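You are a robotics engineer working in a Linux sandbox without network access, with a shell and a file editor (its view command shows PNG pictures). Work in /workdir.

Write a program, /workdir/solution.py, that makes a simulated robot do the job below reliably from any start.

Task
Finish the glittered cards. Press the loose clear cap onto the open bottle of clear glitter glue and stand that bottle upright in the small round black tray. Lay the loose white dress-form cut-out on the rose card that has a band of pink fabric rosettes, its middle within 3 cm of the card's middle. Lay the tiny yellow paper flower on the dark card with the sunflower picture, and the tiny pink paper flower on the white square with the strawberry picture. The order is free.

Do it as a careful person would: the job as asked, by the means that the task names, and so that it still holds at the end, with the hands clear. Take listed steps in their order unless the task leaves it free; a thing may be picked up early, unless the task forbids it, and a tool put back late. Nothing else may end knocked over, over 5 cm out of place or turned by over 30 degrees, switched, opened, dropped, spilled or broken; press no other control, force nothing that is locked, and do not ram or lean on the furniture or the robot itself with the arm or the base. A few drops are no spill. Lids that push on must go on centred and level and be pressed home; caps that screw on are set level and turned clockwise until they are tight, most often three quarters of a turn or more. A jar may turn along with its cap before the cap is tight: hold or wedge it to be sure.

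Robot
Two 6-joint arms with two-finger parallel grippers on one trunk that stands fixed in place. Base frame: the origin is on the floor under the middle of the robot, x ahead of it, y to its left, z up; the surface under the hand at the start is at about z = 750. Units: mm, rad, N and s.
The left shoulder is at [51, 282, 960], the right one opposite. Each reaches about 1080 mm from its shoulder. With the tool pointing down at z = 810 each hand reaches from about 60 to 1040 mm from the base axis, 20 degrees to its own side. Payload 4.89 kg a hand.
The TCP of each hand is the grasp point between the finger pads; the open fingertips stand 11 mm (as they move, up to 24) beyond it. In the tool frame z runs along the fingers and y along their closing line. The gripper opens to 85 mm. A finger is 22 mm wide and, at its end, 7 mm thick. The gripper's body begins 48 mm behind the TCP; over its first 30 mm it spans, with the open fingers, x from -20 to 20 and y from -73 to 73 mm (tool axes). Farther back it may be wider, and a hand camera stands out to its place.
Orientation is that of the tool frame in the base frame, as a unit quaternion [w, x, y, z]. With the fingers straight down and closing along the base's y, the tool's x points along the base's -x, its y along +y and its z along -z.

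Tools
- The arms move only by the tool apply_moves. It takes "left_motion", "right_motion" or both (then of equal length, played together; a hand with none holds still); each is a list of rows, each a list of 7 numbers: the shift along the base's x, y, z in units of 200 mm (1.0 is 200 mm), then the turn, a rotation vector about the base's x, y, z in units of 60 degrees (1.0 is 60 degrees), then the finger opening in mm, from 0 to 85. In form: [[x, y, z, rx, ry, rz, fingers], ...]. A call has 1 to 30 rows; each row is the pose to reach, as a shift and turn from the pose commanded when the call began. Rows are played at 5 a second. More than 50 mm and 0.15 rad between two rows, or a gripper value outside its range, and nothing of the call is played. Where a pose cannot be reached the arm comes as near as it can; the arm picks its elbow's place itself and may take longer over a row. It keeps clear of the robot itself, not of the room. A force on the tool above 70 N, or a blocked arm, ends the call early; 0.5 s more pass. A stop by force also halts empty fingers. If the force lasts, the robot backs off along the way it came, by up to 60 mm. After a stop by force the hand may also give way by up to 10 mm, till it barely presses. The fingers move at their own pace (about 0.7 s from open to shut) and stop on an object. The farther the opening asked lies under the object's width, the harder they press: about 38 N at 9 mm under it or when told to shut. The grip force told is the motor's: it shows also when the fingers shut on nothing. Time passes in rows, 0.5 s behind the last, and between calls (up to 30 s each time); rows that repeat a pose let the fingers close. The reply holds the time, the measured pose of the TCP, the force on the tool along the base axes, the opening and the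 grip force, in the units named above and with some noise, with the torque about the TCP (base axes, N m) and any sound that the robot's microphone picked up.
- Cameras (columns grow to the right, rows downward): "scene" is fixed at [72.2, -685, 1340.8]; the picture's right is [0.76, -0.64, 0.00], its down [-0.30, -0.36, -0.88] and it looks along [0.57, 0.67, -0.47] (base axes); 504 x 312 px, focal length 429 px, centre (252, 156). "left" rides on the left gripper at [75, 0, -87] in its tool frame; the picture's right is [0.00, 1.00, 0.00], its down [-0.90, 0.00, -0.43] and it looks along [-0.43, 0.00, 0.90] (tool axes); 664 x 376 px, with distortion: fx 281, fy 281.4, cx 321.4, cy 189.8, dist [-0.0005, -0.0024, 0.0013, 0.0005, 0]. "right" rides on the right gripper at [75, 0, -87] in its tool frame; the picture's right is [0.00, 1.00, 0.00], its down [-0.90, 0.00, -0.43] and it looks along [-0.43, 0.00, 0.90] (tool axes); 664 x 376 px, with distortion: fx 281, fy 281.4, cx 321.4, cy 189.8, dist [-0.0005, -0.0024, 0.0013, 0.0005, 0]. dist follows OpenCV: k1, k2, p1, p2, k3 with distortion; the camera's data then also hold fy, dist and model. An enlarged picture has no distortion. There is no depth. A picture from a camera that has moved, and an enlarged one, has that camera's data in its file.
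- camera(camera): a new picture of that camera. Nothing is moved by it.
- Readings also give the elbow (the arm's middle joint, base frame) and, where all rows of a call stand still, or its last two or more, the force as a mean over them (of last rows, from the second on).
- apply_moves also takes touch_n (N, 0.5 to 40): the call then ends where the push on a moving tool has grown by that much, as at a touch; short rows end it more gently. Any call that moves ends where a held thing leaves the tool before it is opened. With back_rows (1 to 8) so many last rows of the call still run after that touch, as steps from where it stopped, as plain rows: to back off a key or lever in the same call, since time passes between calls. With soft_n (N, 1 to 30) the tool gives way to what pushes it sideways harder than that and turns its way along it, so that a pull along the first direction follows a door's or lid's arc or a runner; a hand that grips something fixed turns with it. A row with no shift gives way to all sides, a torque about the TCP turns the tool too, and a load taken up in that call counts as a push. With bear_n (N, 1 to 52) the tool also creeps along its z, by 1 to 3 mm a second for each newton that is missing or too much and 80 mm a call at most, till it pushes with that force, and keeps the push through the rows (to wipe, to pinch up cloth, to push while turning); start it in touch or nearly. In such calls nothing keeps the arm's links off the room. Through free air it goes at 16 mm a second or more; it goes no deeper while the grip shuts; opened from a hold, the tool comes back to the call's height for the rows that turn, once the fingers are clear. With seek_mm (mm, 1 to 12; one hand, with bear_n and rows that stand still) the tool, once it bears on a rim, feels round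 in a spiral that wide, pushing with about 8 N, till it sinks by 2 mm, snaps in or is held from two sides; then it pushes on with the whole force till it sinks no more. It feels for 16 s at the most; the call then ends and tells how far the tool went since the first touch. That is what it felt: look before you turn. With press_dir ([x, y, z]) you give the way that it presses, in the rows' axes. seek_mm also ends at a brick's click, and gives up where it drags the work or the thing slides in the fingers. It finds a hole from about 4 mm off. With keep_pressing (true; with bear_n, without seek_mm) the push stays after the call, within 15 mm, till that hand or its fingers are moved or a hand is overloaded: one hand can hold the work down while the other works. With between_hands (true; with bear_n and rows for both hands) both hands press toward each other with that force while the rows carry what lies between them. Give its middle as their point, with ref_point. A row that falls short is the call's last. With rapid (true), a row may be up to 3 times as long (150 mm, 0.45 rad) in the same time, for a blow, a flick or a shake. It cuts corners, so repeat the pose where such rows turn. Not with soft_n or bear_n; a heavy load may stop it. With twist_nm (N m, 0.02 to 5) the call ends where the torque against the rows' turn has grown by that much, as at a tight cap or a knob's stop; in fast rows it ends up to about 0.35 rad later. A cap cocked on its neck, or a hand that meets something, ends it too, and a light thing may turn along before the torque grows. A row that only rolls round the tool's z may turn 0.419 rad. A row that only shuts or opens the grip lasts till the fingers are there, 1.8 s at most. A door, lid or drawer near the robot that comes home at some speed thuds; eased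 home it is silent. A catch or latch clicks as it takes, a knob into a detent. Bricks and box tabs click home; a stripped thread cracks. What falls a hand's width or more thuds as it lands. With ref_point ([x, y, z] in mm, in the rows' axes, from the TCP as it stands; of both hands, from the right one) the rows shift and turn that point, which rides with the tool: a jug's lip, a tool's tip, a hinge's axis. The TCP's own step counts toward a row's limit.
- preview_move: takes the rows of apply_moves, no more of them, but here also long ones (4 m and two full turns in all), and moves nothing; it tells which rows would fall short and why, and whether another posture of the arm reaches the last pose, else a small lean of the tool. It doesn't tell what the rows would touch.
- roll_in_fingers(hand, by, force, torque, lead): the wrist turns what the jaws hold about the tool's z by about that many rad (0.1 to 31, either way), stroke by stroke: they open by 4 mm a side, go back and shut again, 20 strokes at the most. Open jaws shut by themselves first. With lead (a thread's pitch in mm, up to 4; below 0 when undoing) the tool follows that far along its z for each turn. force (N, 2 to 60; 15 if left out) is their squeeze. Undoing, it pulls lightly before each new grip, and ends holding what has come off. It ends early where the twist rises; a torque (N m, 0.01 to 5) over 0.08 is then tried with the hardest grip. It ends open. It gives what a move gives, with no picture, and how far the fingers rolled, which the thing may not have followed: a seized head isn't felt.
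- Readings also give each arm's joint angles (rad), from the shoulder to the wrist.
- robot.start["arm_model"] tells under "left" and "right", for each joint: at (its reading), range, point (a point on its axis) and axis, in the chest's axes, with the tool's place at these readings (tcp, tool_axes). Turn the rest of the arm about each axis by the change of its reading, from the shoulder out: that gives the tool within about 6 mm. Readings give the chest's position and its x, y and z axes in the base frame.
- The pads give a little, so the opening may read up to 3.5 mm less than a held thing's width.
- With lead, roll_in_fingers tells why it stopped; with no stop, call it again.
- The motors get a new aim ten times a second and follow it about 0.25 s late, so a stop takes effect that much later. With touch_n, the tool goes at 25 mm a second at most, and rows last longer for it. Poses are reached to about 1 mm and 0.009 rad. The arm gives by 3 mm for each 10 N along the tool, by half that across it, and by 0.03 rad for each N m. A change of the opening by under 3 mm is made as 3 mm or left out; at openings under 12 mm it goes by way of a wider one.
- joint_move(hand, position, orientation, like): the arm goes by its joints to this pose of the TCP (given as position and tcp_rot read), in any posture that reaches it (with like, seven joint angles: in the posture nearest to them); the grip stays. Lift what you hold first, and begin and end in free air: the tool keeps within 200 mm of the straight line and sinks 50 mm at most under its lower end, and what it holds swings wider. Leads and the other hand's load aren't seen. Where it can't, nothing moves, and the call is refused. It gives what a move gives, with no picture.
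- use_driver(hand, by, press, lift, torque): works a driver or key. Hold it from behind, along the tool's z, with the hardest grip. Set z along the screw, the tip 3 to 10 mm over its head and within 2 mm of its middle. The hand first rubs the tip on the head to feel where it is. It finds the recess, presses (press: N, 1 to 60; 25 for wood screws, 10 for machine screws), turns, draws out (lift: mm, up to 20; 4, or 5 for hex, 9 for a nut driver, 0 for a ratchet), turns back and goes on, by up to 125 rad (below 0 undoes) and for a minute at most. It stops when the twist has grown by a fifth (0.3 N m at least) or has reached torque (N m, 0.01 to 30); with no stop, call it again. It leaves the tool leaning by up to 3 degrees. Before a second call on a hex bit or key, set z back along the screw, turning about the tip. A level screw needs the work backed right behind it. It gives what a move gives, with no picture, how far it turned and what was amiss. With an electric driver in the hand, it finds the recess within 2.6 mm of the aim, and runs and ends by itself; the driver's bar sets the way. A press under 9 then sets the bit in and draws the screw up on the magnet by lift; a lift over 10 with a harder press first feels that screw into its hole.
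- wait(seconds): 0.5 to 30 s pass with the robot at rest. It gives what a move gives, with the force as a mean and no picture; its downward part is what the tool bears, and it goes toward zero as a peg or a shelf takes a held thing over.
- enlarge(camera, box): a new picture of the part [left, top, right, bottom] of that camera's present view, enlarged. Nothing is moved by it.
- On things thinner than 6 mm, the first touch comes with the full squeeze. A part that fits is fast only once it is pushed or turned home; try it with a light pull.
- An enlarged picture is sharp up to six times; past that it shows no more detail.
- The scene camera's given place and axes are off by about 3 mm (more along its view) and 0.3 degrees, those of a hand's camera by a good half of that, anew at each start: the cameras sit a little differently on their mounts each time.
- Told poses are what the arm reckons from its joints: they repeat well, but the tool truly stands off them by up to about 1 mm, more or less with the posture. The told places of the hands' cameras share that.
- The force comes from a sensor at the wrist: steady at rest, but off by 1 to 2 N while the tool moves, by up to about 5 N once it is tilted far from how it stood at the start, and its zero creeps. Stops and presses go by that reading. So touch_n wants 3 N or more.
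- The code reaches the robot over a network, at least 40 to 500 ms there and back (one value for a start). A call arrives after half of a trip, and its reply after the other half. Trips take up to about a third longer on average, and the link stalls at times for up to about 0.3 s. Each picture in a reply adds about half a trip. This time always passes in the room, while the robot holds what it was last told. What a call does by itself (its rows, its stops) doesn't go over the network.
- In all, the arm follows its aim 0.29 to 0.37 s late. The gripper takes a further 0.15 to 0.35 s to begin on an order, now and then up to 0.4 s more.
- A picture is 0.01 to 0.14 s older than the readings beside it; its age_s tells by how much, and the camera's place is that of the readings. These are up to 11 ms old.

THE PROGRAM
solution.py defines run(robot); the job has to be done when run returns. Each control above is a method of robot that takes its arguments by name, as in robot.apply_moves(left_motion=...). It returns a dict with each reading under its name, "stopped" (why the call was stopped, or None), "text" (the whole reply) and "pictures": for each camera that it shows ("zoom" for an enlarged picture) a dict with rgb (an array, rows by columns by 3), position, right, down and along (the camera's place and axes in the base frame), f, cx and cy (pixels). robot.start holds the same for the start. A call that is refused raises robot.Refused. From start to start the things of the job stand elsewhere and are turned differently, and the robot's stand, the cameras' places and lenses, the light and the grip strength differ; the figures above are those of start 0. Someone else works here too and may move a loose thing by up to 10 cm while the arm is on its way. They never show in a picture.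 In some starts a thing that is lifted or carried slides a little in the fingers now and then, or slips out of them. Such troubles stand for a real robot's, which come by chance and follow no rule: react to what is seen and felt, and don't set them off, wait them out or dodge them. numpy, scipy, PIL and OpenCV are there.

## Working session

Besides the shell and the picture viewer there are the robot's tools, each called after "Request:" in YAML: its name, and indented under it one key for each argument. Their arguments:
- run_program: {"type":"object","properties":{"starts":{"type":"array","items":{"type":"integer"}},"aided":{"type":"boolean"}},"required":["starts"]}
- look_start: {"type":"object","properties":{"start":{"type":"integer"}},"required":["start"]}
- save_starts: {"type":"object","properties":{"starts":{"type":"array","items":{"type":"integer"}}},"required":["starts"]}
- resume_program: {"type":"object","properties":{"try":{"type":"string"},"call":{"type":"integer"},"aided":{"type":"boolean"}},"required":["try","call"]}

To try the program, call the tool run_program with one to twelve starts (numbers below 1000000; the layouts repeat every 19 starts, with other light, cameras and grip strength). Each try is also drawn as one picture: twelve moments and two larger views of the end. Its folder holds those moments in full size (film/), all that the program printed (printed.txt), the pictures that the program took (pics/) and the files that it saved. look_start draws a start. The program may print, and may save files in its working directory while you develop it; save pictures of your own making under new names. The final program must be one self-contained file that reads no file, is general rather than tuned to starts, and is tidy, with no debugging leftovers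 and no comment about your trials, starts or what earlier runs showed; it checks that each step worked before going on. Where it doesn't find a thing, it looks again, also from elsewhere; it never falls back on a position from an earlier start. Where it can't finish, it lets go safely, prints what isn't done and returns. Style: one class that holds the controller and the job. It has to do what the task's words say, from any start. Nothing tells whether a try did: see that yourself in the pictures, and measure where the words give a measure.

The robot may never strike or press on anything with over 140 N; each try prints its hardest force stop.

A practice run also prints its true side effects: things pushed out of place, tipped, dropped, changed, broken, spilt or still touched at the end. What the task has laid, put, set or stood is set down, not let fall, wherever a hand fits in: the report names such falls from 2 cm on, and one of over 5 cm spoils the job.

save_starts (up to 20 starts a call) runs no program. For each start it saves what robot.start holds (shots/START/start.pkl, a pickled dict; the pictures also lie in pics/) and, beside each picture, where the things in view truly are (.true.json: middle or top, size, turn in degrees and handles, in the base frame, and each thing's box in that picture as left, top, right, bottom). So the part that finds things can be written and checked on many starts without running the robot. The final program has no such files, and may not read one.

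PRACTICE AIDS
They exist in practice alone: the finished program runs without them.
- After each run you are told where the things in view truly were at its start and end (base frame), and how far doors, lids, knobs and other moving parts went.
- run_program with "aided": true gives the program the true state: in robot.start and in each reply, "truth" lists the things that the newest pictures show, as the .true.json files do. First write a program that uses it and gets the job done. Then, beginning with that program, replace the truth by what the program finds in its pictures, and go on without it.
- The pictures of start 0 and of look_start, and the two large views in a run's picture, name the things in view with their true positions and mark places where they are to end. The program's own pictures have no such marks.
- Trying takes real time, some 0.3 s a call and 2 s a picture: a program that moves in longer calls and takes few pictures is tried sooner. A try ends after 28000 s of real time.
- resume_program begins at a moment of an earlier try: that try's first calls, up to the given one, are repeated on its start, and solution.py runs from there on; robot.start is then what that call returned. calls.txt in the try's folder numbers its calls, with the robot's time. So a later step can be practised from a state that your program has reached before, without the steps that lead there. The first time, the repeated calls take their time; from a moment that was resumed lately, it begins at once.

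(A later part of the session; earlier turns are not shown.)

Request:
run_program:
  starts: [50,51,52,53,54,55,56,57,58,59]
  aided: false

```text
start 50: the program ran to its end; ended at 316 s after 148 calls; force stops 0; side effects: none; picture: runs/032_start50/film.png
truly, at the start (base frame, mm): glitter glue bottle middle [404.0, -261.0, 791.0], turned 107.0 degrees; paint tray top [784.0, 267.0, 757.0], turned -90.0 degrees; chipboard dress form middle [438.0, 180.0, 752.0], turned -90.0 degrees; rose card middle [726.0, 128.0, 758.0], turned -74.0 degrees; paper flower middle [480.0, 80.0, 753.0], turned -90.0 degrees; sunflower card middle [658.0, 1.0, 751.0], turned -92.0 degrees; paper flower middle [380.0, 80.0, 753.0], turned -90.0 degrees; strawberry card topper middle [776.0, -84.0, 750.0], turned -100.0 degrees; glitter glue cap middle [788.0, -225.0, 826.0], turned -102.0 degrees; glitter glue cap middle [800.0, -285.0, 826.0], turned -102.0 degrees; coloured pencil middle [678.0, -221.0, 753.0], turned -168.0 degrees; glitter glue bottle middle [788.0, -225.0, 791.0], turned -102.0 degrees; old card front middle [605.0, -315.0, 750.0], turned -94.0 degrees; chiffon rosette middle [516.0, -170.0, 755.0]; chiffon rosette middle [508.0, -231.0, 755.0]; glitter glue bottle middle [800.0, -285.0, 791.0], turned -102.0 degrees
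truly, at the end (base frame, mm): glitter glue bottle middle [783.0, 266.0, 798.0], turned 106.0 degrees; paint tray top [784.0, 267.0, 757.0], turned -90.0 degrees; chipboard dress form middle [737.0, 110.0, 763.0], turned -75.0 degrees; rose card middle [726.0, 128.0, 758.0], turned -74.0 degrees; paper flower middle [658.0, -1.0, 755.0], turned -90.0 degrees; sunflower card middle [658.0, 1.0, 751.0], turned -92.0 degrees; paper flower middle [777.0, -85.0, 753.0], turned -90.0 degrees; strawberry card topper middle [776.0, -84.0, 750.0], turned -100.0 degrees; glitter glue cap middle [788.0, -225.0, 826.0], turned -102.0 degrees; glitter glue cap middle [800.0, -285.0, 826.0], turned -102.0 degrees; coloured pencil middle [678.0, -221.0, 753.0], turned -168.0 degrees; glitter glue bottle middle [788.0, -225.0, 791.0], turned -102.0 degrees; old card front middle [605.0, -315.0, 750.0], turned -94.0 degrees; chiffon rosette middle [516.0, -170.0, 755.0]; chiffon rosette middle [508.0, -231.0, 755.0]; glitter glue bottle middle [800.0, -285.0, 791.0], turned -102.0 degrees
truly, parts that move: punch lever turns from 0 (shut) to 20 (open) degrees: -0 at the start, -0 to -0 on the way, -0 at the end; punch ram slides from 0 (shut) to 16 (open) mm: -0 at the start, -0 to -0 on the way, -0 at the end; control key slides from 0 (shut) to 3 (open) mm: -0 at the start, -0 to -0 on the way, -0 at the end; fn key slides from 0 (shut) to 3 (open) mm: -0 at the start, -0 to -0 on the way, -0 at the end; shift key slides from 0 (shut) to 3 (open) mm: -0 at the start, -0 to -0 on the way, -0 at the end; scale on key slides from 0 (shut) to 1 (open) mm: -0 at the start, -0 to -0 on the way, -0 at the end; caps lock key slides from 0 (shut) to 3 (open) mm: -0 at the start, -0 to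 -0 on the way, -0 at the end; front flap turns from 0 (shut) to 175 (open) degrees: -0 at the start, -0 to -0 on the way, -0 at the end

start 51: the program ran to its end; ended at 353 s after 167 calls; force stops 0; side effects: none; picture: runs/032_start51/film.png
truly, at the start (base frame, mm): glitter glue bottle middle [569.0, -202.0, 791.0], turned 66.0 degrees; paint tray top [884.0, 167.0, 757.0], turned -90.0 degrees; chipboard dress form middle [538.0, 80.0, 752.0], turned -90.0 degrees; rose card middle [825.0, 28.0, 758.0], turned -74.0 degrees; paper flower middle [580.0, -20.0, 753.0], turned -90.0 degrees; sunflower card middle [758.0, -99.0, 751.0], turned -92.0 degrees; paper flower middle [480.0, -20.0, 753.0], turned -90.0 degrees; strawberry card topper middle [876.0, -184.0, 750.0], turned -100.0 degrees; chiffon rosette middle [608.0, -331.0, 755.0]; chiffon rosette middle [616.0, -270.0, 755.0]; glitter glue cap middle [500.0, -200.0, 760.0], turned -90.0 degrees; old card front middle [705.0, -415.0, 750.0], turned -94.0 degrees; paper pad middle [664.0, 246.0, 752.0], turned -110.0 degrees; coloured pencil middle [778.0, -321.0, 753.0], turned -168.0 degrees; chiffon ribbon middle [612.0, -598.0, 750.0], its own corners [[584.0, -486.0, 750.0], [584.0, -708.0, 751.0], [634.0, -711.0, 750.0], [634.0, -488.0, 750.0]], 100% lying open; card kit pack middle [712.0, 271.0, 756.0], turned -110.0 degrees
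truly, at the end (base frame, mm): glitter glue bottle middle [883.0, 164.0, 798.0], turned 66.0 degrees; paint tray top [884.0, 167.0, 757.0], turned -90.0 degrees; chipboard dress form middle [839.0, 11.0, 763.0], turned -74.0 degrees; rose card middle [826.0, 28.0, 758.0], turned -74.0 degrees; paper flower middle [757.0, -100.0, 755.0], turned -89.0 degrees; sunflower card middle [758.0, -99.0, 751.0], turned -92.0 degrees; paper flower middle [877.0, -184.0, 753.0], turned -118.0 degrees; strawberry card topper middle [876.0, -184.0, 750.0], turned -100.0 degrees; chiffon rosette middle [608.0, -331.0, 755.0]; chiffon rosette middle [616.0, -270.0, 755.0]; old card front middle [705.0, -415.0, 750.0], turned -94.0 degrees; paper pad middle [664.0, 246.0, 752.0], turned -110.0 degrees; coloured pencil middle [778.0, -321.0, 753.0], turned -168.0 degrees; chiffon ribbon middle [612.0, -598.0, 750.0], its own corners [[584.0, -486.0, 750.0], [584.0, -708.0, 751.0], [634.0, -711.0, 750.0], [634.0, -488.0, 750.0]], 100% lying open; card kit pack middle [712.0, 271.0, 756.0], turned -110.0 degrees; punch lever middle [718.0, 425.0, 806.0], turned to -0.0 degrees (shut 0.0, open 20.0)
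truly, parts that move: punch lever turns from 0 (shut) to 20 (open) degrees: -0 at the start, -0 to -0 on the way, -0 at the end; punch ram slides from 0 (shut) to 16 (open) mm: -0 at the start, -0 to -0 on the way, -0 at the end; control key slides from 0 (shut) to 3 (open) mm: -0 at the start, -0 to -0 on the way, -0 at the end; fn key slides from 0 (shut) to 3 (open) mm: -0 at the start, -0 to -0 on the way, -0 at the end; shift key slides from 0 (shut) to 3 (open) mm: -0 at the start, -0 to -0 on the way, -0 at the end; scale on key slides from 0 (shut) to 1 (open) mm: -0 at the start, -0 to -0 on the way, -0 at the end; caps lock key slides from 0 (shut) to 3 (open) mm: -0 at the start, -0 to -0 on the way, -0 at the end; front flap turns from 0 (shut) to 175 (open) degrees: -0 at the start, -0 to -0 on the way, -0 at the end
Setback: the pink flower slipped out of the fingers.

start 52: the program ran to its end; ended at 485 s after 223 calls; force stops 0; side effects: none; picture: runs/032_start52/film.png
truly, at the start (base frame, mm): glitter glue bottle middle [418.0, -105.0, 791.0], turned -77.0 degrees; paint tray top [834.0, 217.0, 757.0], turned -90.0 degrees; chipboard dress form middle [488.0, 130.0, 752.0], turned -90.0 degrees; rose card middle [775.0, 78.0, 758.0], turned -74.0 degrees; paper flower middle [530.0, 30.0, 753.0], turned -90.0 degrees; sunflower card middle [708.0, -49.0, 751.0], turned -92.0 degrees; paper flower middle [430.0, 30.0, 753.0], turned -90.0 degrees; strawberry card topper middle [826.0, -134.0, 750.0], turned -100.0 degrees; chiffon rosette middle [558.0, -281.0, 755.0]; old card front middle [655.0, -365.0, 750.0], turned -94.0 degrees; chiffon rosette middle [566.0, -220.0, 755.0]; coloured pencil middle [728.0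, -271.0, 753.0], turned -168.0 degrees; paper pad middle [614.0, 296.0, 752.0], turned -110.0 degrees; glitter glue cap middle [838.0, -275.0, 826.0], turned -102.0 degrees; glitter glue cap middle [850.0, -335.0, 826.0], turned -102.0 degrees; card kit pack middle [662.0, 321.0, 756.0], turned -110.0 degrees
truly, at the end (base frame, mm): glitter glue bottle middle [833.0, 218.0, 798.0], turned -79.0 degrees; paint tray top [834.0, 217.0, 757.0], turned -90.0 degrees; chipboard dress form middle [788.0, 62.0, 763.0], turned -75.0 degrees; rose card middle [776.0, 78.0, 758.0], turned -74.0 degrees; paper flower middle [706.0, -50.0, 755.0], turned -90.0 degrees; sunflower card middle [708.0, -49.0, 751.0], turned -92.0 degrees; paper flower middle [826.0, -135.0, 754.0], turned -90.0 degrees; strawberry card topper middle [826.0, -134.0, 750.0], turned -100.0 degrees; chiffon rosette middle [558.0, -281.0, 755.0]; old card front middle [655.0, -365.0, 750.0], turned -94.0 degrees; chiffon rosette middle [566.0, -220.0, 755.0]; coloured pencil middle [728.0, -271.0, 753.0], turned -168.0 degrees; paper pad middle [614.0, 296.0, 752.0], turned -110.0 degrees; glitter glue cap middle [838.0, -275.0, 826.0], turned -102.0 degrees; glitter glue cap middle [850.0, -335.0, 826.0], turned -102.0 degrees; card kit pack middle [662.0, 321.0, 756.0], turned -110.0 degrees
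truly, parts that move: punch lever turns from 0 (shut) to 20 (open) degrees: -0 at the start, -0 to -0 on the way, -0 at the end; punch ram slides from 0 (shut) to 16 (open) mm: -0 at the start, -0 to -0 on the way, -0 at the end; control key slides from 0 (shut) to 3 (open) mm: -0 at the start, -0 to -0 on the way, -0 at the end; shift key slides from 0 (shut) to 3 (open) mm: -0 at the start, -0 to -0 on the way, -0 at the end; fn key slides from 0 (shut) to 3 (open) mm: -0 at the start, -0 to -0 on the way, -0 at the end; caps lock key slides from 0 (shut) to 3 (open) mm: -0 at the start, -0 to -0 on the way, -0 at the end; scale on key slides from 0 (shut) to 1 (open) mm: -0 at the start, -0 to -0 on the way, -0 at the end; front flap turns from 0 (shut) to 175 (open) degrees: -0 at the start, -0 to -0 on the way, -0 at the end
Setback: the cap did not snap home.

start 53: the program ran to its end; ended at 1520 s after 767 calls; force stops 0; side effects: none; picture: runs/032_start53/film.png
truly, at the start (base frame, mm): glitter glue bottle middle [402.0, -334.0, 791.0], turned 174.0 degrees; paint tray top [834.0, 117.0, 757.0], turned -90.0 degrees; chipboard dress form middle [488.0, 30.0, 752.0], turned -90.0 degrees; paper flower middle [530.0, -70.0, 753.0], turned -90.0 degrees; sunflower card middle [708.0, -149.0, 751.0], turned -92.0 degrees; paper flower middle [430.0, -70.0, 753.0], turned -90.0 degrees; strawberry card topper middle [826.0, -234.0, 750.0], turned -100.0 degrees; chiffon rosette middle [567.0, -320.0, 755.0]; glitter glue cap middle [450.0, -250.0, 760.0], turned -90.0 degrees; chiffon rosette middle [558.0, -381.0, 755.0]; left trim rosette middle [711.0, -1.0, 760.0]; paper pad middle [614.0, 196.0, 752.0], turned -109.0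 degrees; old card front middle [655.0, -465.0, 750.0], turned -94.0 degrees; middle trim rosette middle [721.0, -37.0, 761.0]; coloured pencil middle [728.0, -371.0, 753.0], turned -168.0 degrees; card kit pack middle [662.0, 221.0, 756.0], turned -109.0 degrees
truly, at the end (base frame, mm): glitter glue bottle middle [401.0, -334.0, 791.0], turned 174.0 degrees; paint tray top [834.0, 117.0, 757.0], turned -90.0 degrees; chipboard dress form middle [786.0, -36.0, 762.0], turned -76.0 degrees; paper flower middle [708.0, -150.0, 755.0], turned -90.0 degrees; sunflower card middle [708.0, -149.0, 751.0], turned -92.0 degrees; paper flower middle [825.0, -233.0, 753.0], turned -89.0 degrees; strawberry card topper middle [826.0, -234.0, 750.0], turned -100.0 degrees; glitter glue cap middle [401.0, -334.0, 826.0], turned -105.0 degrees; chiffon rosette middle [567.0, -320.0, 755.0]; chiffon rosette middle [558.0, -381.0, 755.0]; left trim rosette middle [711.0, -1.0, 760.0]; paper pad middle [614.0, 196.0, 752.0], turned -109.0 degrees; old card front middle [655.0, -465.0, 750.0], turned -94.0 degrees; middle trim rosette middle [721.0, -37.0, 761.0]; coloured pencil middle [728.0, -371.0, 753.0], turned -168.0 degrees; card kit pack middle [662.0, 221.0, 756.0], turned -109.0 degrees
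truly, parts that move: punch lever turns from 0 (shut) to 20 (open) degrees: -0 at the start, -0 to -0 on the way, -0 at the end; punch ram slides from 0 (shut) to 16 (open) mm: -0 at the start, -0 to -0 on the way, -0 at the end; control key slides from 0 (shut) to 3 (open) mm: -0 at the start, -0 to -0 on the way, -0 at the end; fn key slides from 0 (shut) to 3 (open) mm: -0 at the start, -0 to -0 on the way, -0 at the end; shift key slides from 0 (shut) to 3 (open) mm: -0 at the start, -0 to -0 on the way, -0 at the end; scale on key slides from 0 (shut) to 1 (open) mm: -0 at the start, -0 to -0 on the way, -0 at the end; caps lock key slides from 0 (shut) to 3 (open) mm: -0 at the start, -0 to -0 on the way, -0 at the end; keypad full stop key slides from 0 (shut) to 3 (open) mm: -0 at the start, -0 to -0 on the way, -0 at the end
Setback: the left hand cannot reach [ 422. -389.  875.].
Setback: the bottle is not where it was seen.
Setback: the bottle is not where it was seen.
Setback: the left hand cannot reach [ 421. -389.  875.].
Setback: the bottle is not where it was seen.
Setback: the bottle is not where it was seen.
Setback: the bottle is not where it was seen.
Setback: the bottle is not where it was seen.
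Setback: the left hand cannot reach [ 421. -389.  875.].
Setback: the left hand cannot reach [ 421. -389.  875.].
Setback: the left hand cannot reach [ 421. -389.  875.].
Setback: the bottle is not where it was seen.
Setback: the bottle is not where it was seen.
Setback: the left hand cannot reach [ 421. -389.  875.].
Setback: the bottle is not where it was seen.
Setback: the bottle is not where it was seen.
Setback: the bottle is not where it was seen.
Setback: the left hand cannot reach [ 421. -389.  875.].
Setback: the left hand cannot reach [ 421. -389.  875.].
Setback: the bottle is not where it was seen.
Not done: the bottle is not on the tray.

start 54: the program ran to its end; ended at 307 s after 148 calls; force stops 0; side effects: none; picture: runs/032_start54/film.png
truly, at the start (base frame, mm): glitter glue bottle middle [283.0, -249.0, 791.0], turned 39.0 degrees; paint tray top [784.0, 117.0, 757.0], turned -90.0 degrees; chipboard dress form middle [438.0, 30.0, 752.0], turned -90.0 degrees; rose card middle [725.0, -22.0, 758.0], turned -74.0 degrees; paper flower middle [480.0, -70.0, 753.0], turned -90.0 degrees; sunflower card middle [658.0, -149.0, 751.0], turned -92.0 degrees; paper flower middle [380.0, -70.0, 753.0], turned -90.0 degrees; strawberry card topper middle [776.0, -234.0, 750.0], turned -100.0 degrees; glitter glue cap middle [788.0, -375.0, 826.0], turned -102.0 degrees; paper pad middle [564.0, 196.0, 752.0], turned -110.0 degrees; glitter glue cap middle [800.0, -435.0, 826.0], turned -102.0 degrees; card kit pack middle [612.0, 221.0, 756.0], turned -110.0 degrees; blush rosette middle [722.0, 190.0, 786.0]; left trim rosette middle [661.0, -1.0, 760.0]; coloured pencil middle [678.0, -371.0, 753.0], turned -168.0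 degrees; powder jar lid middle [728.0, 180.0, 776.0], turned -90.0 degrees
truly, at the end (base frame, mm): glitter glue bottle middle [783.0, 117.0, 798.0], turned 38.0 degrees; paint tray top [784.0, 117.0, 757.0], turned -90.0 degrees; chipboard dress form middle [738.0, -37.0, 763.0], turned -74.0 degrees; rose card middle [726.0, -22.0, 758.0], turned -74.0 degrees; paper flower middle [656.0, -152.0, 755.0], turned -90.0 degrees; sunflower card middle [658.0, -149.0, 751.0], turned -92.0 degrees; paper flower middle [777.0, -235.0, 753.0], turned -90.0 degrees; strawberry card topper middle [776.0, -234.0, 750.0], turned -100.0 degrees; glitter glue cap middle [788.0, -375.0, 826.0], turned -102.0 degrees; paper pad middle [564.0, 196.0, 752.0], turned -110.0 degrees; glitter glue cap middle [800.0, -435.0, 826.0], turned -102.0 degrees; card kit pack middle [612.0, 221.0, 756.0], turned -110.0 degrees; glitter glue cap middle [783.0, 117.0, 832.0], turned -91.0 degrees; blush rosette middle [722.0, 190.0, 786.0]; left trim rosette middle [661.0, -1.0, 760.0]; coloured pencil middle [678.0, -371.0, 753.0], turned -168.0 degrees
truly, parts that move: punch lever turns from 0 (shut) to 20 (open) degrees: -0 at the start, -0 to -0 on the way, -0 at the end; punch ram slides from 0 (shut) to 16 (open) mm: -0 at the start, -0 to -0 on the way, -0 at the end; control key slides from 0 (shut) to 3 (open) mm: -0 at the start, -0 to -0 on the way, -0 at the end; fn key slides from 0 (shut) to 3 (open) mm: -0 at the start, -0 to -0 on the way, -0 at the end; shift key slides from 0 (shut) to 3 (open) mm: -0 at the start, -0 to -0 on the way, -0 at the end; scale on key slides from 0 (shut) to 1 (open) mm: -0 at the start, -0 to -0 on the way, -0 at the end; front flap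 turns from 0 (shut) to 175 (open) degrees: -0 at the start, -0 to -0 on the way, -0 at the end; scale tare key slides from 0 (shut) to 1 (open) mm: -0 at the start, -0 to -0 on the way, -0 at the end

start 55: the program ran to its end; ended at 663 s after 287 calls; force stops 0; side effects: none; picture: runs/032_start55/film.png
truly, at the start (base frame, mm): glitter glue bottle middle [330.0, -367.0, 791.0], turned -32.0 degrees; paint tray top [834.0, 67.0, 757.0], turned -90.0 degrees; chipboard dress form middle [488.0, -20.0, 752.0], turned -90.0 degrees; rose card middle [775.0, -72.0, 758.0], turned -74.0 degrees; paper flower middle [530.0, -120.0, 753.0], turned -90.0 degrees; sunflower card middle [708.0, -199.0, 751.0], turned -92.0 degrees; paper flower middle [430.0, -120.0, 753.0], turned -90.0 degrees; strawberry card topper middle [826.0, -284.0, 750.0], turned -100.0 degrees; chiffon rosette middle [558.0, -431.0, 755.0]; chiffon rosette middle [567.0, -370.0, 755.0]; glitter glue cap middle [450.0, -300.0, 760.0], turned -90.0 degrees; old card front middle [655.0, -515.0, 750.0], turned -94.0 degrees; paper pad middle [614.0, 146.0, 752.0], turned -109.0 degrees; coloured pencil middle [728.0, -421.0, 753.0], turned -168.0 degrees; chiffon ribbon middle [562.0, -698.0, 750.0], its own corners [[534.0, -586.0, 750.0], [534.0, -808.0, 751.0], [584.0, -810.0, 750.0], [584.0, -588.0, 750.0]], 100% lying open; card kit pack middle [662.0, 171.0, 756.0], turned -109.0 degrees
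truly, at the end (base frame, mm): glitter glue bottle middle [330.0, -367.0, 791.0], turned -32.0 degrees; paint tray top [834.0, 67.0, 757.0], turned -90.0 degrees; chipboard dress form middle [785.0, -89.0, 762.0], turned -76.0 degrees; rose card middle [776.0, -72.0, 758.0], turned -74.0 degrees; paper flower middle [708.0, -201.0, 755.0], turned -90.0 degrees; sunflower card middle [708.0, -199.0, 751.0], turned -91.0 degrees; paper flower middle [826.0, -285.0, 754.0], turned -90.0 degrees; strawberry card topper middle [826.0, -284.0, 750.0], turned -100.0 degrees; chiffon rosette middle [558.0, -431.0, 755.0]; chiffon rosette middle [567.0, -370.0, 755.0]; glitter glue cap middle [450.0, -301.0, 760.0], turned -89.0 degrees; old card front middle [655.0, -515.0, 750.0], turned -94.0 degrees; paper pad middle [614.0, 146.0, 752.0], turned -109.0 degrees; coloured pencil middle [728.0, -421.0, 753.0], turned -168.0 degrees; card kit pack middle [662.0, 171.0, 756.0], turned -109.0 degrees; chiffon ribbon middle [562.0, -698.0, 750.0], its own corners [[534.0, -586.0, 750.0], [534.0, -808.0, 751.0], [584.0, -810.0, 750.0], [584.0, -588.0, 750.0]], 100% lying open
truly, parts that move: punch lever turns from 0 (shut) to 20 (open) degrees: -0 at the start, -0 to -0 on the way, -0 at the end; punch ram slides from 0 (shut) to 16 (open) mm: -0 at the start, -0 to -0 on the way, -0 at the end; front flap turns from 0 (shut) to 175 (open) degrees: -0 at the start, -0 to -0 on the way, -0 at the end; scale tare key slides from 0 (shut) to 1 (open) mm: -0 at the start, -0 to -0 on the way, -0 at the end; space key slides from 0 (shut) to 3 (open) mm: -0 at the start, -0 to -0 on the way, -0 at the end; scale on key slides from 0 (shut) to 1 (open) mm: -0 at the start, -0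 to -0 on the way, -0 at the end; b key slides from 0 (shut) to 3 (open) mm: -0 at the start, -0 to -0 on the way, -0 at the end; alt key slides from 0 (shut) to 3 (open) mm: -0 at the start, -0 to -0 on the way, -0 at the end
Setback: the bottle is not where it was seen.
Setback: the bottle is not where it was seen.
Setback: the bottle was not found.
Setback: the bottle was not found.
Not done: the cap is not on the bottle.
Not done: the bottle is not on the tray.

start 56: the program ran to its end; ended at 327 s after 148 calls; force stops 0; side effects: none; picture: runs/032_start56/film.png
truly, at the start (base frame, mm): glitter glue bottle middle [284.0, -274.0, 791.0], turned 56.0 degrees; paint tray top [784.0, 117.0, 757.0], turned -90.0 degrees; chipboard dress form middle [438.0, 30.0, 752.0], turned -90.0 degrees; paper flower middle [480.0, -70.0, 753.0], turned -90.0 degrees; sunflower card middle [658.0, -149.0, 751.0], turned -92.0 degrees; paper flower middle [380.0, -70.0, 753.0], turned -90.0 degrees; strawberry card topper middle [776.0, -234.0, 750.0], turned -100.0 degrees; paper pad middle [564.0, 196.0, 752.0], turned -109.0 degrees; card kit pack middle [612.0, 221.0, 756.0], turned -109.0 degrees; blush rosette middle [722.0, 190.0, 786.0]; cream rosette middle [686.0, 223.0, 767.0]; powder jar lid middle [728.0, 180.0, 776.0], turned -90.0 degrees; left trim rosette middle [661.0, -1.0, 760.0]; chipboard tag middle [710.0, 127.0, 756.0], turned -90.0 degrees; chipboard ring middle [725.0, 113.0, 756.0], turned -90.0 degrees; embossing powder jar middle [728.0, 180.0, 766.0], turned -90.0 degrees
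truly, at the end (base frame, mm): glitter glue bottle middle [785.0, 117.0, 798.0], turned 56.0 degrees; paint tray top [784.0, 117.0, 757.0], turned -90.0 degrees; chipboard dress form middle [736.0, -38.0, 762.0], turned -74.0 degrees; rose card middle [726.0, -21.0, 758.0], turned -74.0 degrees; paper flower middle [655.0, -151.0, 755.0], turned -89.0 degrees; sunflower card middle [658.0, -149.0, 751.0], turned -91.0 degrees; paper flower middle [776.0, -234.0, 753.0], turned -90.0 degrees; strawberry card topper middle [776.0, -234.0, 750.0], turned -100.0 degrees; paper pad middle [564.0, 196.0, 752.0], turned -109.0 degrees; card kit pack middle [612.0, 221.0, 756.0], turned -109.0 degrees; blush rosette middle [722.0, 190.0, 786.0]; glitter glue cap middle [785.0, 117.0, 832.0], turned -90.0 degrees; cream rosette middle [686.0, 223.0, 767.0]; powder jar lid middle [728.0, 180.0, 776.0], turned -90.0 degrees; left trim rosette middle [661.0, -1.0, 760.0]; chipboard tag middle [710.0, 127.0, 756.0], turned -90.0 degrees
truly, parts that move: punch lever turns from 0 (shut) to 20 (open) degrees: -0 at the start, -0 to -0 on the way, -0 at the end; punch ram slides from 0 (shut) to 16 (open) mm: -0 at the start, -0 to -0 on the way, -0 at the end; control key slides from 0 (shut) to 3 (open) mm: -0 at the start, -0 to -0 on the way, -0 at the end; fn key slides from 0 (shut) to 3 (open) mm: -0 at the start, -0 to -0 on the way, -0 at the end; shift key slides from 0 (shut) to 3 (open) mm: -0 at the start, -0 to -0 on the way, -0 at the end; scale on key slides from 0 (shut) to 1 (open) mm: -0 at the start, -0 to -0 on the way, -0 at the end; front flap turns from 0 (shut) to 175 (open) degrees: -0 at the start, -0 to -0 on the way, -0 at the end; caps lock key slides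 from 0 (shut) to 3 (open) mm: -0 at the start, -0 to -0 on the way, -0 at the end

start 57: the program ran to its end; ended at 349 s after 171 calls; force stops 0; side effects: none; picture: runs/032_start57/film.png
truly, at the start (base frame, mm): glitter glue bottle middle [467.0, -156.0, 791.0], turned -171.0 degrees; paint tray top [884.0, 167.0, 757.0], turned -90.0 degrees; chipboard dress form middle [538.0, 80.0, 752.0], turned -90.0 degrees; rose card middle [825.0, 28.0, 758.0], turned -74.0 degrees; paper flower middle [580.0, -20.0, 753.0], turned -90.0 degrees; sunflower card middle [758.0, -99.0, 751.0], turned -92.0 degrees; paper flower middle [480.0, -20.0, 753.0], turned -90.0 degrees; strawberry card topper middle [876.0, -184.0, 750.0], turned -100.0 degrees; old card front middle [705.0, -415.0, 750.0], turned -94.0 degrees; chiffon rosette middle [608.0, -331.0, 755.0]; paper pad middle [664.0, 246.0, 752.0], turned -110.0 degrees; chiffon rosette middle [616.0, -270.0, 755.0]; coloured pencil middle [778.0, -321.0, 753.0], turned -168.0 degrees; glitter glue cap middle [900.0, -385.0, 826.0], turned -102.0 degrees; glitter glue cap middle [888.0, -325.0, 826.0], turned -102.0 degrees; card blank middle [770.0, -535.0, 750.0], turned -87.0 degrees
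truly, at the end (base frame, mm): glitter glue bottle middle [882.0, 168.0, 798.0], turned -171.0 degrees; paint tray top [884.0, 167.0, 757.0], turned -90.0 degrees; chipboard dress form middle [836.0, 12.0, 762.0], turned -74.0 degrees; rose card middle [826.0, 28.0, 758.0], turned -74.0 degrees; paper flower middle [758.0, -101.0, 755.0], turned -107.0 degrees; sunflower card middle [758.0, -99.0, 751.0], turned -92.0 degrees; paper flower middle [876.0, -185.0, 754.0], turned -90.0 degrees; strawberry card topper middle [876.0, -184.0, 750.0], turned -100.0 degrees; old card front middle [705.0, -415.0, 750.0], turned -94.0 degrees; chiffon rosette middle [608.0, -331.0, 755.0]; chiffon rosette middle [616.0, -270.0, 755.0]; paper pad middle [664.0, 246.0, 752.0], turned -110.0 degrees; coloured pencil middle [778.0, -321.0, 753.0], turned -168.0 degrees; glitter glue cap middle [900.0, -385.0, 826.0], turned -102.0 degrees; glitter glue cap middle [888.0, -325.0, 826.0], turned -102.0 degrees; card blank middle [770.0, -535.0, 750.0], turned -87.0 degrees
truly, parts that move: punch lever turns from 0 (shut) to 20 (open) degrees: -0 at the start, -0 to -0 on the way, -0 at the end; punch ram slides from 0 (shut) to 16 (open) mm: -0 at the start, -0 to -0 on the way, -0 at the end; control key slides from 0 (shut) to 3 (open) mm: -0 at the start, -0 to -0 on the way, -0 at the end; fn key slides from 0 (shut) to 3 (open) mm: -0 at the start, -0 to -0 on the way, -0 at the end; shift key slides from 0 (shut) to 3 (open) mm: -0 at the start, -0 to -0 on the way, -0 at the end; front flap turns from 0 (shut) to 175 (open) degrees: -0 at the start, -0 to -0 on the way, -0 at the end; scale on key slides from 0 (shut) to 1 (open) mm: -0 at the start, -0 to -0 on the way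, -0 at the end; scale tare key slides from 0 (shut) to 1 (open) mm: -0 at the start, -0 to -0 on the way, -0 at the end
Setback: the bottle slipped out of the fingers.
Setback: the yellow flower slipped out of the fingers.

start 58: the program ran to its end; ended at 317 s after 148 calls; force stops 0; side effects: none; picture: runs/032_start58/film.png
truly, at the start (base frame, mm): glitter glue bottle middle [356.0, -245.0, 791.0], turned -5.0 degrees; paint tray top [784.0, 267.0, 757.0], turned -90.0 degrees; chipboard dress form middle [438.0, 180.0, 752.0], turned -90.0 degrees; rose card middle [726.0, 128.0, 758.0], turned -74.0 degrees; paper flower middle [480.0, 80.0, 753.0], turned -90.0 degrees; sunflower card middle [658.0, 1.0, 751.0], turned -92.0 degrees; paper flower middle [380.0, 80.0, 753.0], turned -90.0 degrees; strawberry card topper middle [776.0, -84.0, 750.0], turned -100.0 degrees; chiffon rosette middle [508.0, -231.0, 755.0]; old card front middle [605.0, -315.0, 750.0], turned -94.0 degrees; glitter glue cap middle [788.0, -225.0, 826.0], turned -102.0 degrees; chiffon rosette middle [516.0, -170.0, 755.0]; glitter glue cap middle [800.0, -285.0, 826.0], turned -102.0 degrees; coloured pencil middle [678.0, -221.0, 753.0], turned -168.0 degrees; paper pad middle [564.0, 346.0, 752.0], turned -110.0 degrees; card kit pack middle [612.0, 371.0, 756.0], turned -110.0 degrees
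truly, at the end (base frame, mm): glitter glue bottle middle [783.0, 265.0, 798.0], turned -5.0 degrees; paint tray top [784.0, 267.0, 757.0], turned -90.0 degrees; chipboard dress form middle [736.0, 111.0, 762.0], turned -75.0 degrees; rose card middle [726.0, 128.0, 758.0], turned -74.0 degrees; paper flower middle [657.0, -1.0, 755.0], turned -90.0 degrees; sunflower card middle [658.0, 0.0, 751.0], turned -92.0 degrees; paper flower middle [775.0, -84.0, 753.0], turned -90.0 degrees; strawberry card topper middle [776.0, -84.0, 750.0], turned -100.0 degrees; chiffon rosette middle [508.0, -231.0, 755.0]; glitter glue cap middle [788.0, -225.0, 826.0], turned -102.0 degrees; old card front middle [605.0, -315.0, 750.0], turned -94.0 degrees; chiffon rosette middle [516.0, -170.0, 755.0]; glitter glue cap middle [800.0, -285.0, 826.0], turned -102.0 degrees; coloured pencil middle [678.0, -221.0, 753.0], turned -168.0 degrees; paper pad middle [564.0, 346.0, 752.0], turned -110.0 degrees; card kit pack middle [612.0, 371.0, 756.0], turned -110.0 degrees
truly, parts that move: punch lever turns from 0 (shut) to 20 (open) degrees: -0 at the start, -0 to -0 on the way, -0 at the end; punch ram slides from 0 (shut) to 16 (open) mm: -0 at the start, -0 to -0 on the way, -0 at the end; control key slides from 0 (shut) to 3 (open) mm: -0 at the start, -0 to -0 on the way, -0 at the end; fn key slides from 0 (shut) to 3 (open) mm: -0 at the start, -0 to -0 on the way, -0 at the end; shift key slides from 0 (shut) to 3 (open) mm: -0 at the start, -0 to -0 on the way, -0 at the end; scale on key slides from 0 (shut) to 1 (open) mm: -0 at the start, -0 to -0 on the way, -0 at the end; front flap turns from 0 (shut) to 175 (open) degrees: -0 at the start, -0 to -0 on the way,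 -0 at the end; scale tare key slides from 0 (shut) to 1 (open) mm: -0 at the start, -0 to -0 on the way, -0 at the end

start 59: the program ran to its end; ended at 303 s after 152 calls; force stops 0; side effects: none; picture: runs/032_start59/film.png
truly, at the start (base frame, mm): glitter glue bottle middle [372.0, -241.0, 791.0], turned -149.0 degrees; paint tray top [834.0, 167.0, 757.0], turned -90.0 degrees; chipboard dress form middle [488.0, 80.0, 752.0], turned -90.0 degrees; rose card middle [775.0, 28.0, 758.0], turned -74.0 degrees; paper flower middle [530.0, -20.0, 753.0], turned -90.0 degrees; sunflower card middle [708.0, -99.0, 751.0], turned -92.0 degrees; paper flower middle [430.0, -20.0, 753.0], turned -90.0 degrees; strawberry card topper middle [826.0, -184.0, 750.0], turned -100.0 degrees; old card front middle [655.0, -415.0, 750.0], turned -94.0 degrees; chiffon rosette middle [558.0, -331.0, 755.0]; glitter glue cap middle [850.0, -385.0, 826.0], turned -102.0 degrees; coloured pencil middle [728.0, -321.0, 753.0], turned -168.0 degrees; glitter glue cap middle [838.0, -325.0, 826.0], turned -102.0 degrees; chiffon rosette middle [566.0, -270.0, 755.0]; card blank middle [720.0, -535.0, 750.0], turned -87.0 degrees; left trim rosette middle [711.0, 49.0, 760.0]
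truly, at the end (base frame, mm): glitter glue bottle middle [833.0, 166.0, 798.0], turned -150.0 degrees; paint tray top [834.0, 167.0, 757.0], turned -90.0 degrees; chipboard dress form middle [786.0, 12.0, 762.0], turned -74.0 degrees; rose card middle [776.0, 28.0, 758.0], turned -74.0 degrees; paper flower middle [706.0, -100.0, 755.0], turned -90.0 degrees; sunflower card middle [708.0, -100.0, 751.0], turned -92.0 degrees; paper flower middle [826.0, -184.0, 753.0], turned -90.0 degrees; strawberry card topper middle [826.0, -184.0, 750.0], turned -100.0 degrees; old card front middle [655.0, -415.0, 750.0], turned -94.0 degrees; chiffon rosette middle [558.0, -331.0, 755.0]; glitter glue cap middle [850.0, -385.0, 826.0], turned -102.0 degrees; coloured pencil middle [728.0, -321.0, 753.0], turned -168.0 degrees; glitter glue cap middle [838.0, -325.0, 826.0], turned -102.0 degrees; chiffon rosette middle [566.0, -270.0, 755.0]; card blank middle [720.0, -535.0, 750.0], turned -87.0 degrees; left trim rosette middle [711.0, 49.0, 760.0]
truly, parts that move: punch lever turns from 0 (shut) to 20 (open) degrees: -0 at the start, -0 to -0 on the way, -0 at the end; punch ram slides from 0 (shut) to 16 (open) mm: -0 at the start, -0 to -0 on the way, -0 at the end; control key slides from 0 (shut) to 3 (open) mm: -0 at the start, -0 to -0 on the way, -0 at the end; fn key slides from 0 (shut) to 3 (open) mm: -0 at the start, -0 to -0 on the way, -0 at the end; shift key slides from 0 (shut) to 3 (open) mm: -0 at the start, -0 to -0 on the way, -0 at the end; scale on key slides from 0 (shut) to 1 (open) mm: -0 at the start, -0 to -0 on the way, -0 at the end; front flap turns from 0 (shut) to 175 (open) degrees: -0 at the start, -0 to -0 on the way, -0 at the end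; scale tare key slides from 0 (shut) to 1 (open) mm: -0 at the start, -0 to -0 on the way, -0 at the end
```

View /workdir/runs/032_start53/film.png

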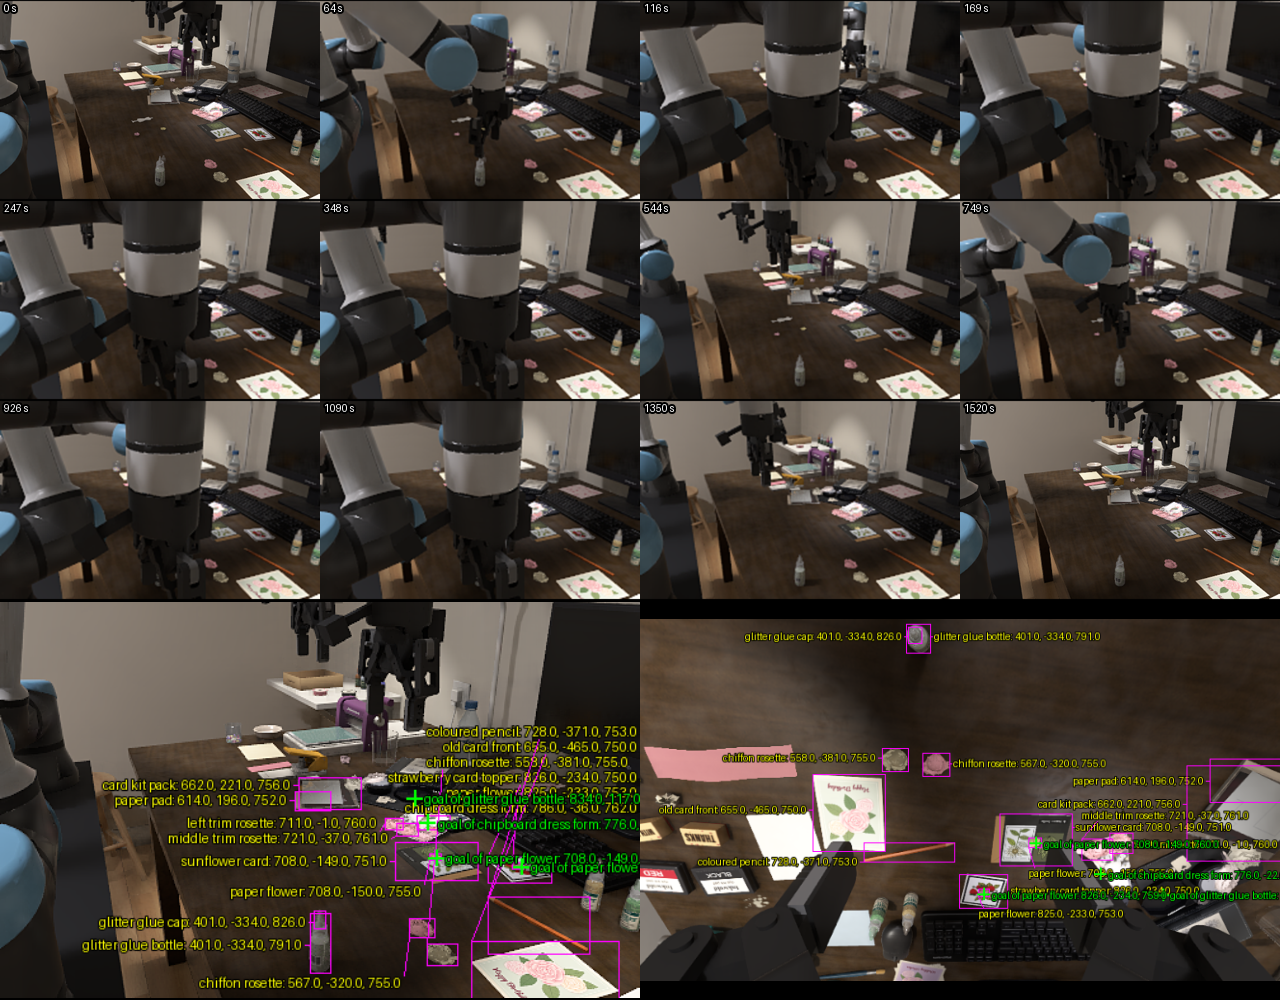

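```bash
cd /workdir && cat f.sh key.sh mk.sh; ls runs/032_start53 ; sed -n 1,110p runs/032_start53/calls.txt | cut -c1-170
```

```text
#!/bin/bash
awk -v a=$2 -v b=$3 '$1>=a && $1<=b' runs/$1/log.txt | grep -v "refine${4:-\|look}" | sed 's/stopped in row.*/STOP/; s/{.touch_n.: \([0-9]*\)}/t\1/; s/r glue cap/cap/; s/lue bottle/bottle/; s/per flower/fl/g; s/RuntimeError//; s/\.0\([],]\)/\1/g; s/^ *//; s/   */ /g' | cut -c1-130
#!/bin/bash
# key events of a debug log between times
awk -v a=$2 -v b=$3 '$1>=a && $1<=b' runs/$1/log.txt | grep "MEASURE\|TRUE.*lue \|TRUE.*dress\|SPOT\|TROUBLE\|HARNESS\|stopped\|heard\|DELIVER" | grep -v "888, \|lue bottle \[[0-9]*, -[0-9]*, 791\] -102" | sed 's/stopped in row [0-9]* ([a-z]* hand): the /STOP /; s/{.touch_n.: \([0-9]*\)}/t\1/; s/force on the tool changed.*//; s/RuntimeError//; s/r glue cap/cap/; s/lue bottle/bottle/; s/^ *//; s/   */ /g' | cut -c1-${4:-125}
#!/bin/bash
# mk.sh SCEN : debug build
( cat main.py; echo; echo "SCEN = '$1'"; cat debug.txt ) > solution.py; python -m py_compile solution.py
calls.txt
film
film.png
pics
printed.txt
solution.py
1 3.9 s apply_moves
2 7.0 s apply_moves
3 9.8 s apply_moves
4 10.1 s camera
5 21.7 s apply_moves
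6 21.9 s camera
7 32.5 s apply_moves
8 32.8 s camera
9 44.9 s apply_moves
10 45.1 s camera
11 59.2 s apply_moves
12 61.2 s apply_moves
13 64.1 s apply_moves
14 64.3 s enlarge
15 69.7 s apply_moves
16 69.9 s enlarge
17 72.9 s apply_moves
18 73.2 s enlarge
19 75.3 s apply_moves
20 80.2 s apply_moves
21 82.7 s apply_moves
22 83.7 s apply_moves
23 85.8 s apply_moves
24 87.6 s apply_moves
25 89.3 s apply_moves
26 89.5 s enlarge
27 90.9 s apply_moves
28 91.1 s enlarge
29 92.4 s apply_moves
30 93.4 s apply_moves
31 98.2 s apply_moves
32 100.7 s apply_moves
33 102.1 s apply_moves
34 104.0 s apply_moves
35 105.6 s apply_moves
36 107.1 s apply_moves
37 109.7 s apply_moves
38 112.3 s apply_moves
39 115.8 s apply_moves
40 116.0 s enlarge
41 120.4 s apply_moves
42 120.7 s enlarge
43 122.8 s apply_moves
44 123.0 s camera
45 125.6 s apply_moves
46 125.9 s enlarge
47 127.5 s apply_moves
48 127.7 s enlarge
49 129.7 s apply_moves
50 129.9 s enlarge
51 132.1 s apply_moves
52 132.3 s camera
53 135.0 s apply_moves
54 135.3 s enlarge
55 137.4 s apply_moves
56 137.6 s camera
57 140.0 s apply_moves
58 144.2 s apply_moves
59 144.5 s enlarge
60 148.8 s apply_moves
61 149.1 s enlarge
62 151.2 s apply_moves
63 151.5 s camera
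64 154.2 s apply_moves
65 154.4 s enlarge
66 156.1 s apply_moves
67 156.3 s enlarge
68 157.9 s apply_moves
69 158.2 s enlarge
70 160.4 s apply_moves
71 160.7 s camera
72 163.2 s apply_moves
73 163.5 s enlarge
74 165.6 s apply_moves
75 165.8 s camera
76 168.8 s apply_moves
77 169.0 s enlarge
78 170.7 s apply_moves
79 176.8 s apply_moves
80 179.6 s apply_moves
81 179.9 s camera
82 186.9 s apply_moves
83 187.2 s camera
84 193.5 s apply_moves
85 193.7 s camera
86 199.6 s apply_moves
87 199.9 s camera
88 207.4 s apply_moves
89 209.6 s apply_moves
90 212.8 s apply_moves
91 213.1 s enlarge
92 217.4 s apply_moves
93 217.6 s enlarge
94 219.6 s apply_moves
95 219.8 s camera
96 222.3 s apply_moves
97 222.6 s enlarge
98 224.1 s apply_moves
99 224.4 s enlarge
100 226.1 s apply_moves
101 226.4 s enlarge
102 228.4 s apply_moves
103 228.7 s camera
104 230.8 s apply_moves
105 231.1 s enlarge
106 233.1 s apply_moves
107 233.3 s camera
108 235.9 s apply_moves
109 236.1 s enlarge
110 237.8 s apply_moves
```

```bash
cd /workdir && ls runs/032_start53/pics | grep -v json | head -60 | tr '\n' ' '; cat mont.py; cat off.py | head -80
```

```text
000_left.png 000_right.png 000_scene.png 005_left.png 008_right.png 011_left.png 014_right.png 019_zoom.png 023_zoom.png 025_zoom.png 036_zoom.png 038_zoom.png 054_zoom.png 056_zoom.png 059_left.png 061_zoom.png 063_zoom.png 066_zoom.png 068_left.png 070_zoom.png 073_left.png 076_zoom.png 079_zoom.png 081_left.png 083_zoom.png 085_zoom.png 088_zoom.png 090_left.png 092_zoom.png 094_left.png 097_zoom.png 102_left.png 104_right.png 107_left.png 109_right.png 114_zoom.png 116_zoom.png 119_left.png 121_zoom.png 123_zoom.png 125_zoom.png 127_left.png 129_zoom.png 132_left.png 134_zoom.png 139_left.png 141_right.png 143_left.png 146_right.png 150_zoom.png 152_zoom.png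 158_zoom.png 160_zoom.png 163_left.png 165_zoom.png 167_zoom.png 169_zoom.png 171_left.png 173_zoom.png 175_left.png import sys,glob
from PIL import Image,ImageDraw
def mont(files,out,cols=2,scale=1):
    ims=[Image.open(f).convert('RGB') for f in files]
    ims=[i.resize((int(i.width*scale),int(i.height*scale)),Image.LANCZOS) if scale!=1 else i for i in ims]
    w=max(i.width for i in ims);h=max(i.height for i in ims)
    M=Image.new('RGB',(w*cols,h*((len(ims)+cols-1)//cols)))
    for k,(i,f) in enumerate(zip(ims,files)):
        M.paste(i,(k%cols*w,k//cols*h));ImageDraw.Draw(M).text((k%cols*w+3,k//cols*h+2),'/'.join(f.split('/')[-3:]),fill=(0,255,0))
    M.save(out)
if __name__=='__main__':
    mont(sys.argv[4:],sys.argv[1],int(sys.argv[2]),float(sys.argv[3]))
# offline scoring of recorded pictures with the current main.py
import importlib,sys,numpy as np
from dev import *
import main
from main import *
class Off(CardFinisher):
    def __init__(s): s.places={}; s.bias={}; s.doubted=[]
def score(o,p,name,xy,reach=22,most=3):
    lift=o.ground(name,np.array(xy))
    c=o.candidates(p,name,np.array(xy,float),reach,most,lift)
    return [(f['form'],f['xy'].round(0).tolist(),round(f['angle']),round(float(r['score']),2),round(float(f['score']),2)) for r in c for f in [o.refine(p,r,lift)]]
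```

```bash
cd /workdir && ls runs/032_start55/pics | grep -v json | head -70 | tr '\n' ' '; echo; sed -n 1,60p runs/032_start55/calls.txt | tr '\n' ';'
```

```text
000_left.png 000_right.png 000_scene.png 005_left.png 008_right.png 011_left.png 014_right.png 020_zoom.png 022_right.png 025_zoom.png 027_zoom.png 029_zoom.png 032_right.png 034_zoom.png 037_zoom.png 039_zoom.png 041_zoom.png 044_right.png 046_zoom.png 049_zoom.png 051_zoom.png 054_zoom.png 056_right.png 059_zoom.png 061_zoom.png 063_zoom.png 066_right.png 068_zoom.png 071_zoom.png 081_zoom.png 083_right.png 085_right.png 088_zoom.png 090_zoom.png 092_zoom.png 094_right.png 097_zoom.png 099_zoom.png 101_zoom.png 113_left.png 115_right.png 118_left.png 121_right.png 123_left.png 126_right.png 128_left.png 130_right.png 133_left.png 135_right.png 137_left.png 140_right.png 144_zoom.png 153_zoom.png 155_right.png 157_right.png 160_zoom.png 162_zoom.png 164_zoom.png 166_right.png 168_zoom.png 170_zoom.png 172_zoom.png 183_left.png 186_right.png 188_left.png 190_right.png 193_left.png 195_right.png 197_left.png 199_right.png 
1 4.0 s apply_moves;2 6.3 s apply_moves;3 9.2 s apply_moves;4 9.6 s camera;5 21.5 s apply_moves;6 21.8 s camera;7 34.5 s apply_moves;8 34.8 s camera;9 47.0 s apply_moves;10 47.4 s camera;11 60.8 s apply_moves;12 63.0 s apply_moves;13 66.0 s apply_moves;14 66.3 s enlarge;15 69.9 s apply_moves;16 70.3 s camera;17 74.6 s apply_moves;18 75.0 s enlarge;19 76.6 s apply_moves;20 77.0 s enlarge;21 78.7 s apply_moves;22 79.0 s enlarge;23 82.6 s apply_moves;24 83.0 s camera;25 87.2 s apply_moves;26 87.6 s enlarge;27 89.4 s apply_moves;28 89.7 s enlarge;29 91.6 s apply_moves;30 91.9 s enlarge;31 93.7 s apply_moves;32 94.0 s enlarge;33 97.7 s apply_moves;34 98.0 s camera;35 102.3 s apply_moves;36 102.6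 s enlarge;37 104.3 s apply_moves;38 104.7 s enlarge;39 106.4 s apply_moves;40 106.7 s enlarge;41 112.2 s apply_moves;42 112.6 s enlarge;43 116.3 s apply_moves;44 116.6 s camera;45 121.0 s apply_moves;46 121.3 s enlarge;47 122.9 s apply_moves;48 123.2 s enlarge;49 125.0 s apply_moves;50 125.4 s enlarge;51 128.9 s apply_moves;52 129.2 s camera;53 133.6 s apply_moves;54 133.9 s enlarge;55 137.6 s apply_moves;56 137.9 s enlarge;57 140.0 s apply_moves;58 144.9 s apply_moves;59 147.5 s apply_moves;60 148.7 s apply_moves;
```

```bash
cd /workdir && P=runs/032_start53/pics; python mont.py m.png 3 0.62 $P/019_zoom.png $P/036_zoom.png $P/054_zoom.png $P/056_zoom.png $P/059_left.png $P/061_zoom.png $P/063_zoom.png $P/066_zoom.png $P/070_zoom.png; cat dev.py | head -40
```

```text
import json,pickle,numpy as np,cv2
def load(s): return pickle.load(open(f'shots/{s}/start.pkl','rb'))
def ray(p,u,v):
    d=np.array(p['along'])+np.array(p['right'])*(u-p['cx'])/p['f']+np.array(p['down'])*(v-p['cy'])/p.get('fy',p['f'])
    return np.array(p['position'],float),d/np.linalg.norm(d)
def tri(rs):
    A=np.zeros((3,3));b=np.zeros(3)
    for o,d in rs:
        M=np.eye(3)-np.outer(d,d);A+=M;b+=M@o
    return np.linalg.solve(A,b)
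def truth(s):
    out={}
    for c in ['scene','left','right']:
        for t in json.load(open(f'shots/{s}/pics/000_{c}.true.json'))['things']:
            out[(t['name'],tuple(t.get('centre',t.get('top'))))]=t
    return list(out.values())
def off(s):
    t=[t for t in truth(s) if t['name']=='paint tray'][0]
    return np.array(t['top'])-[884,167,757]
def pic(path):
    p=json.load(open(path.replace('.png','.json')))
    for k in ['position','right','down','along']: p[k]=np.array(p[k],float)
    p['rgb']=cv2.imread(path)[:,:,::-1].copy()
    return p
def proj(p,P):
    d=np.array(P,float)-p['position'];z=d@p['along']
    return np.stack([p['cx']+p['f']*(d@p['right'])/z,p['cy']+p.get('fy',p['f'])*(d@p['down'])/z],-1)
def onz(p,u,v,z):
    o,d=ray(p,u,v);return o+d*(z-o[2])/d[2]
import glob
def data():
    out={}
    for f in sorted(glob.glob('runs/*/data.pkl')):
        out[f.split('/')[1]]=pickle.load(open(f,'rb'))
    return out
def ortho(p,c,half,z,res):
    g=np.arange(-half,half+res/2,res);Y,X=np.meshgrid(c[1]+g,c[0]+g)
    uv=proj(p,np.stack([X,Y,np.full_like(X,z)],-1)).astype(np.float32)
    return cv2.remap(p['rgb'],uv[...,0],uv[...,1],cv2.INTER_LINEAR)
def save(path,im): cv2.imwrite(path,np.ascontiguousarray(im[:,:,::-1]))
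```

```bash
cd /workdir && P=runs/032_start55/pics; python mont.py m2.png 3 0.62 $P/008_right.png $P/014_right.png $P/020_zoom.png $P/022_right.png $P/025_zoom.png $P/027_zoom.png $P/029_zoom.png $P/034_zoom.png $P/046_zoom.png
```

```text
(no output)
```

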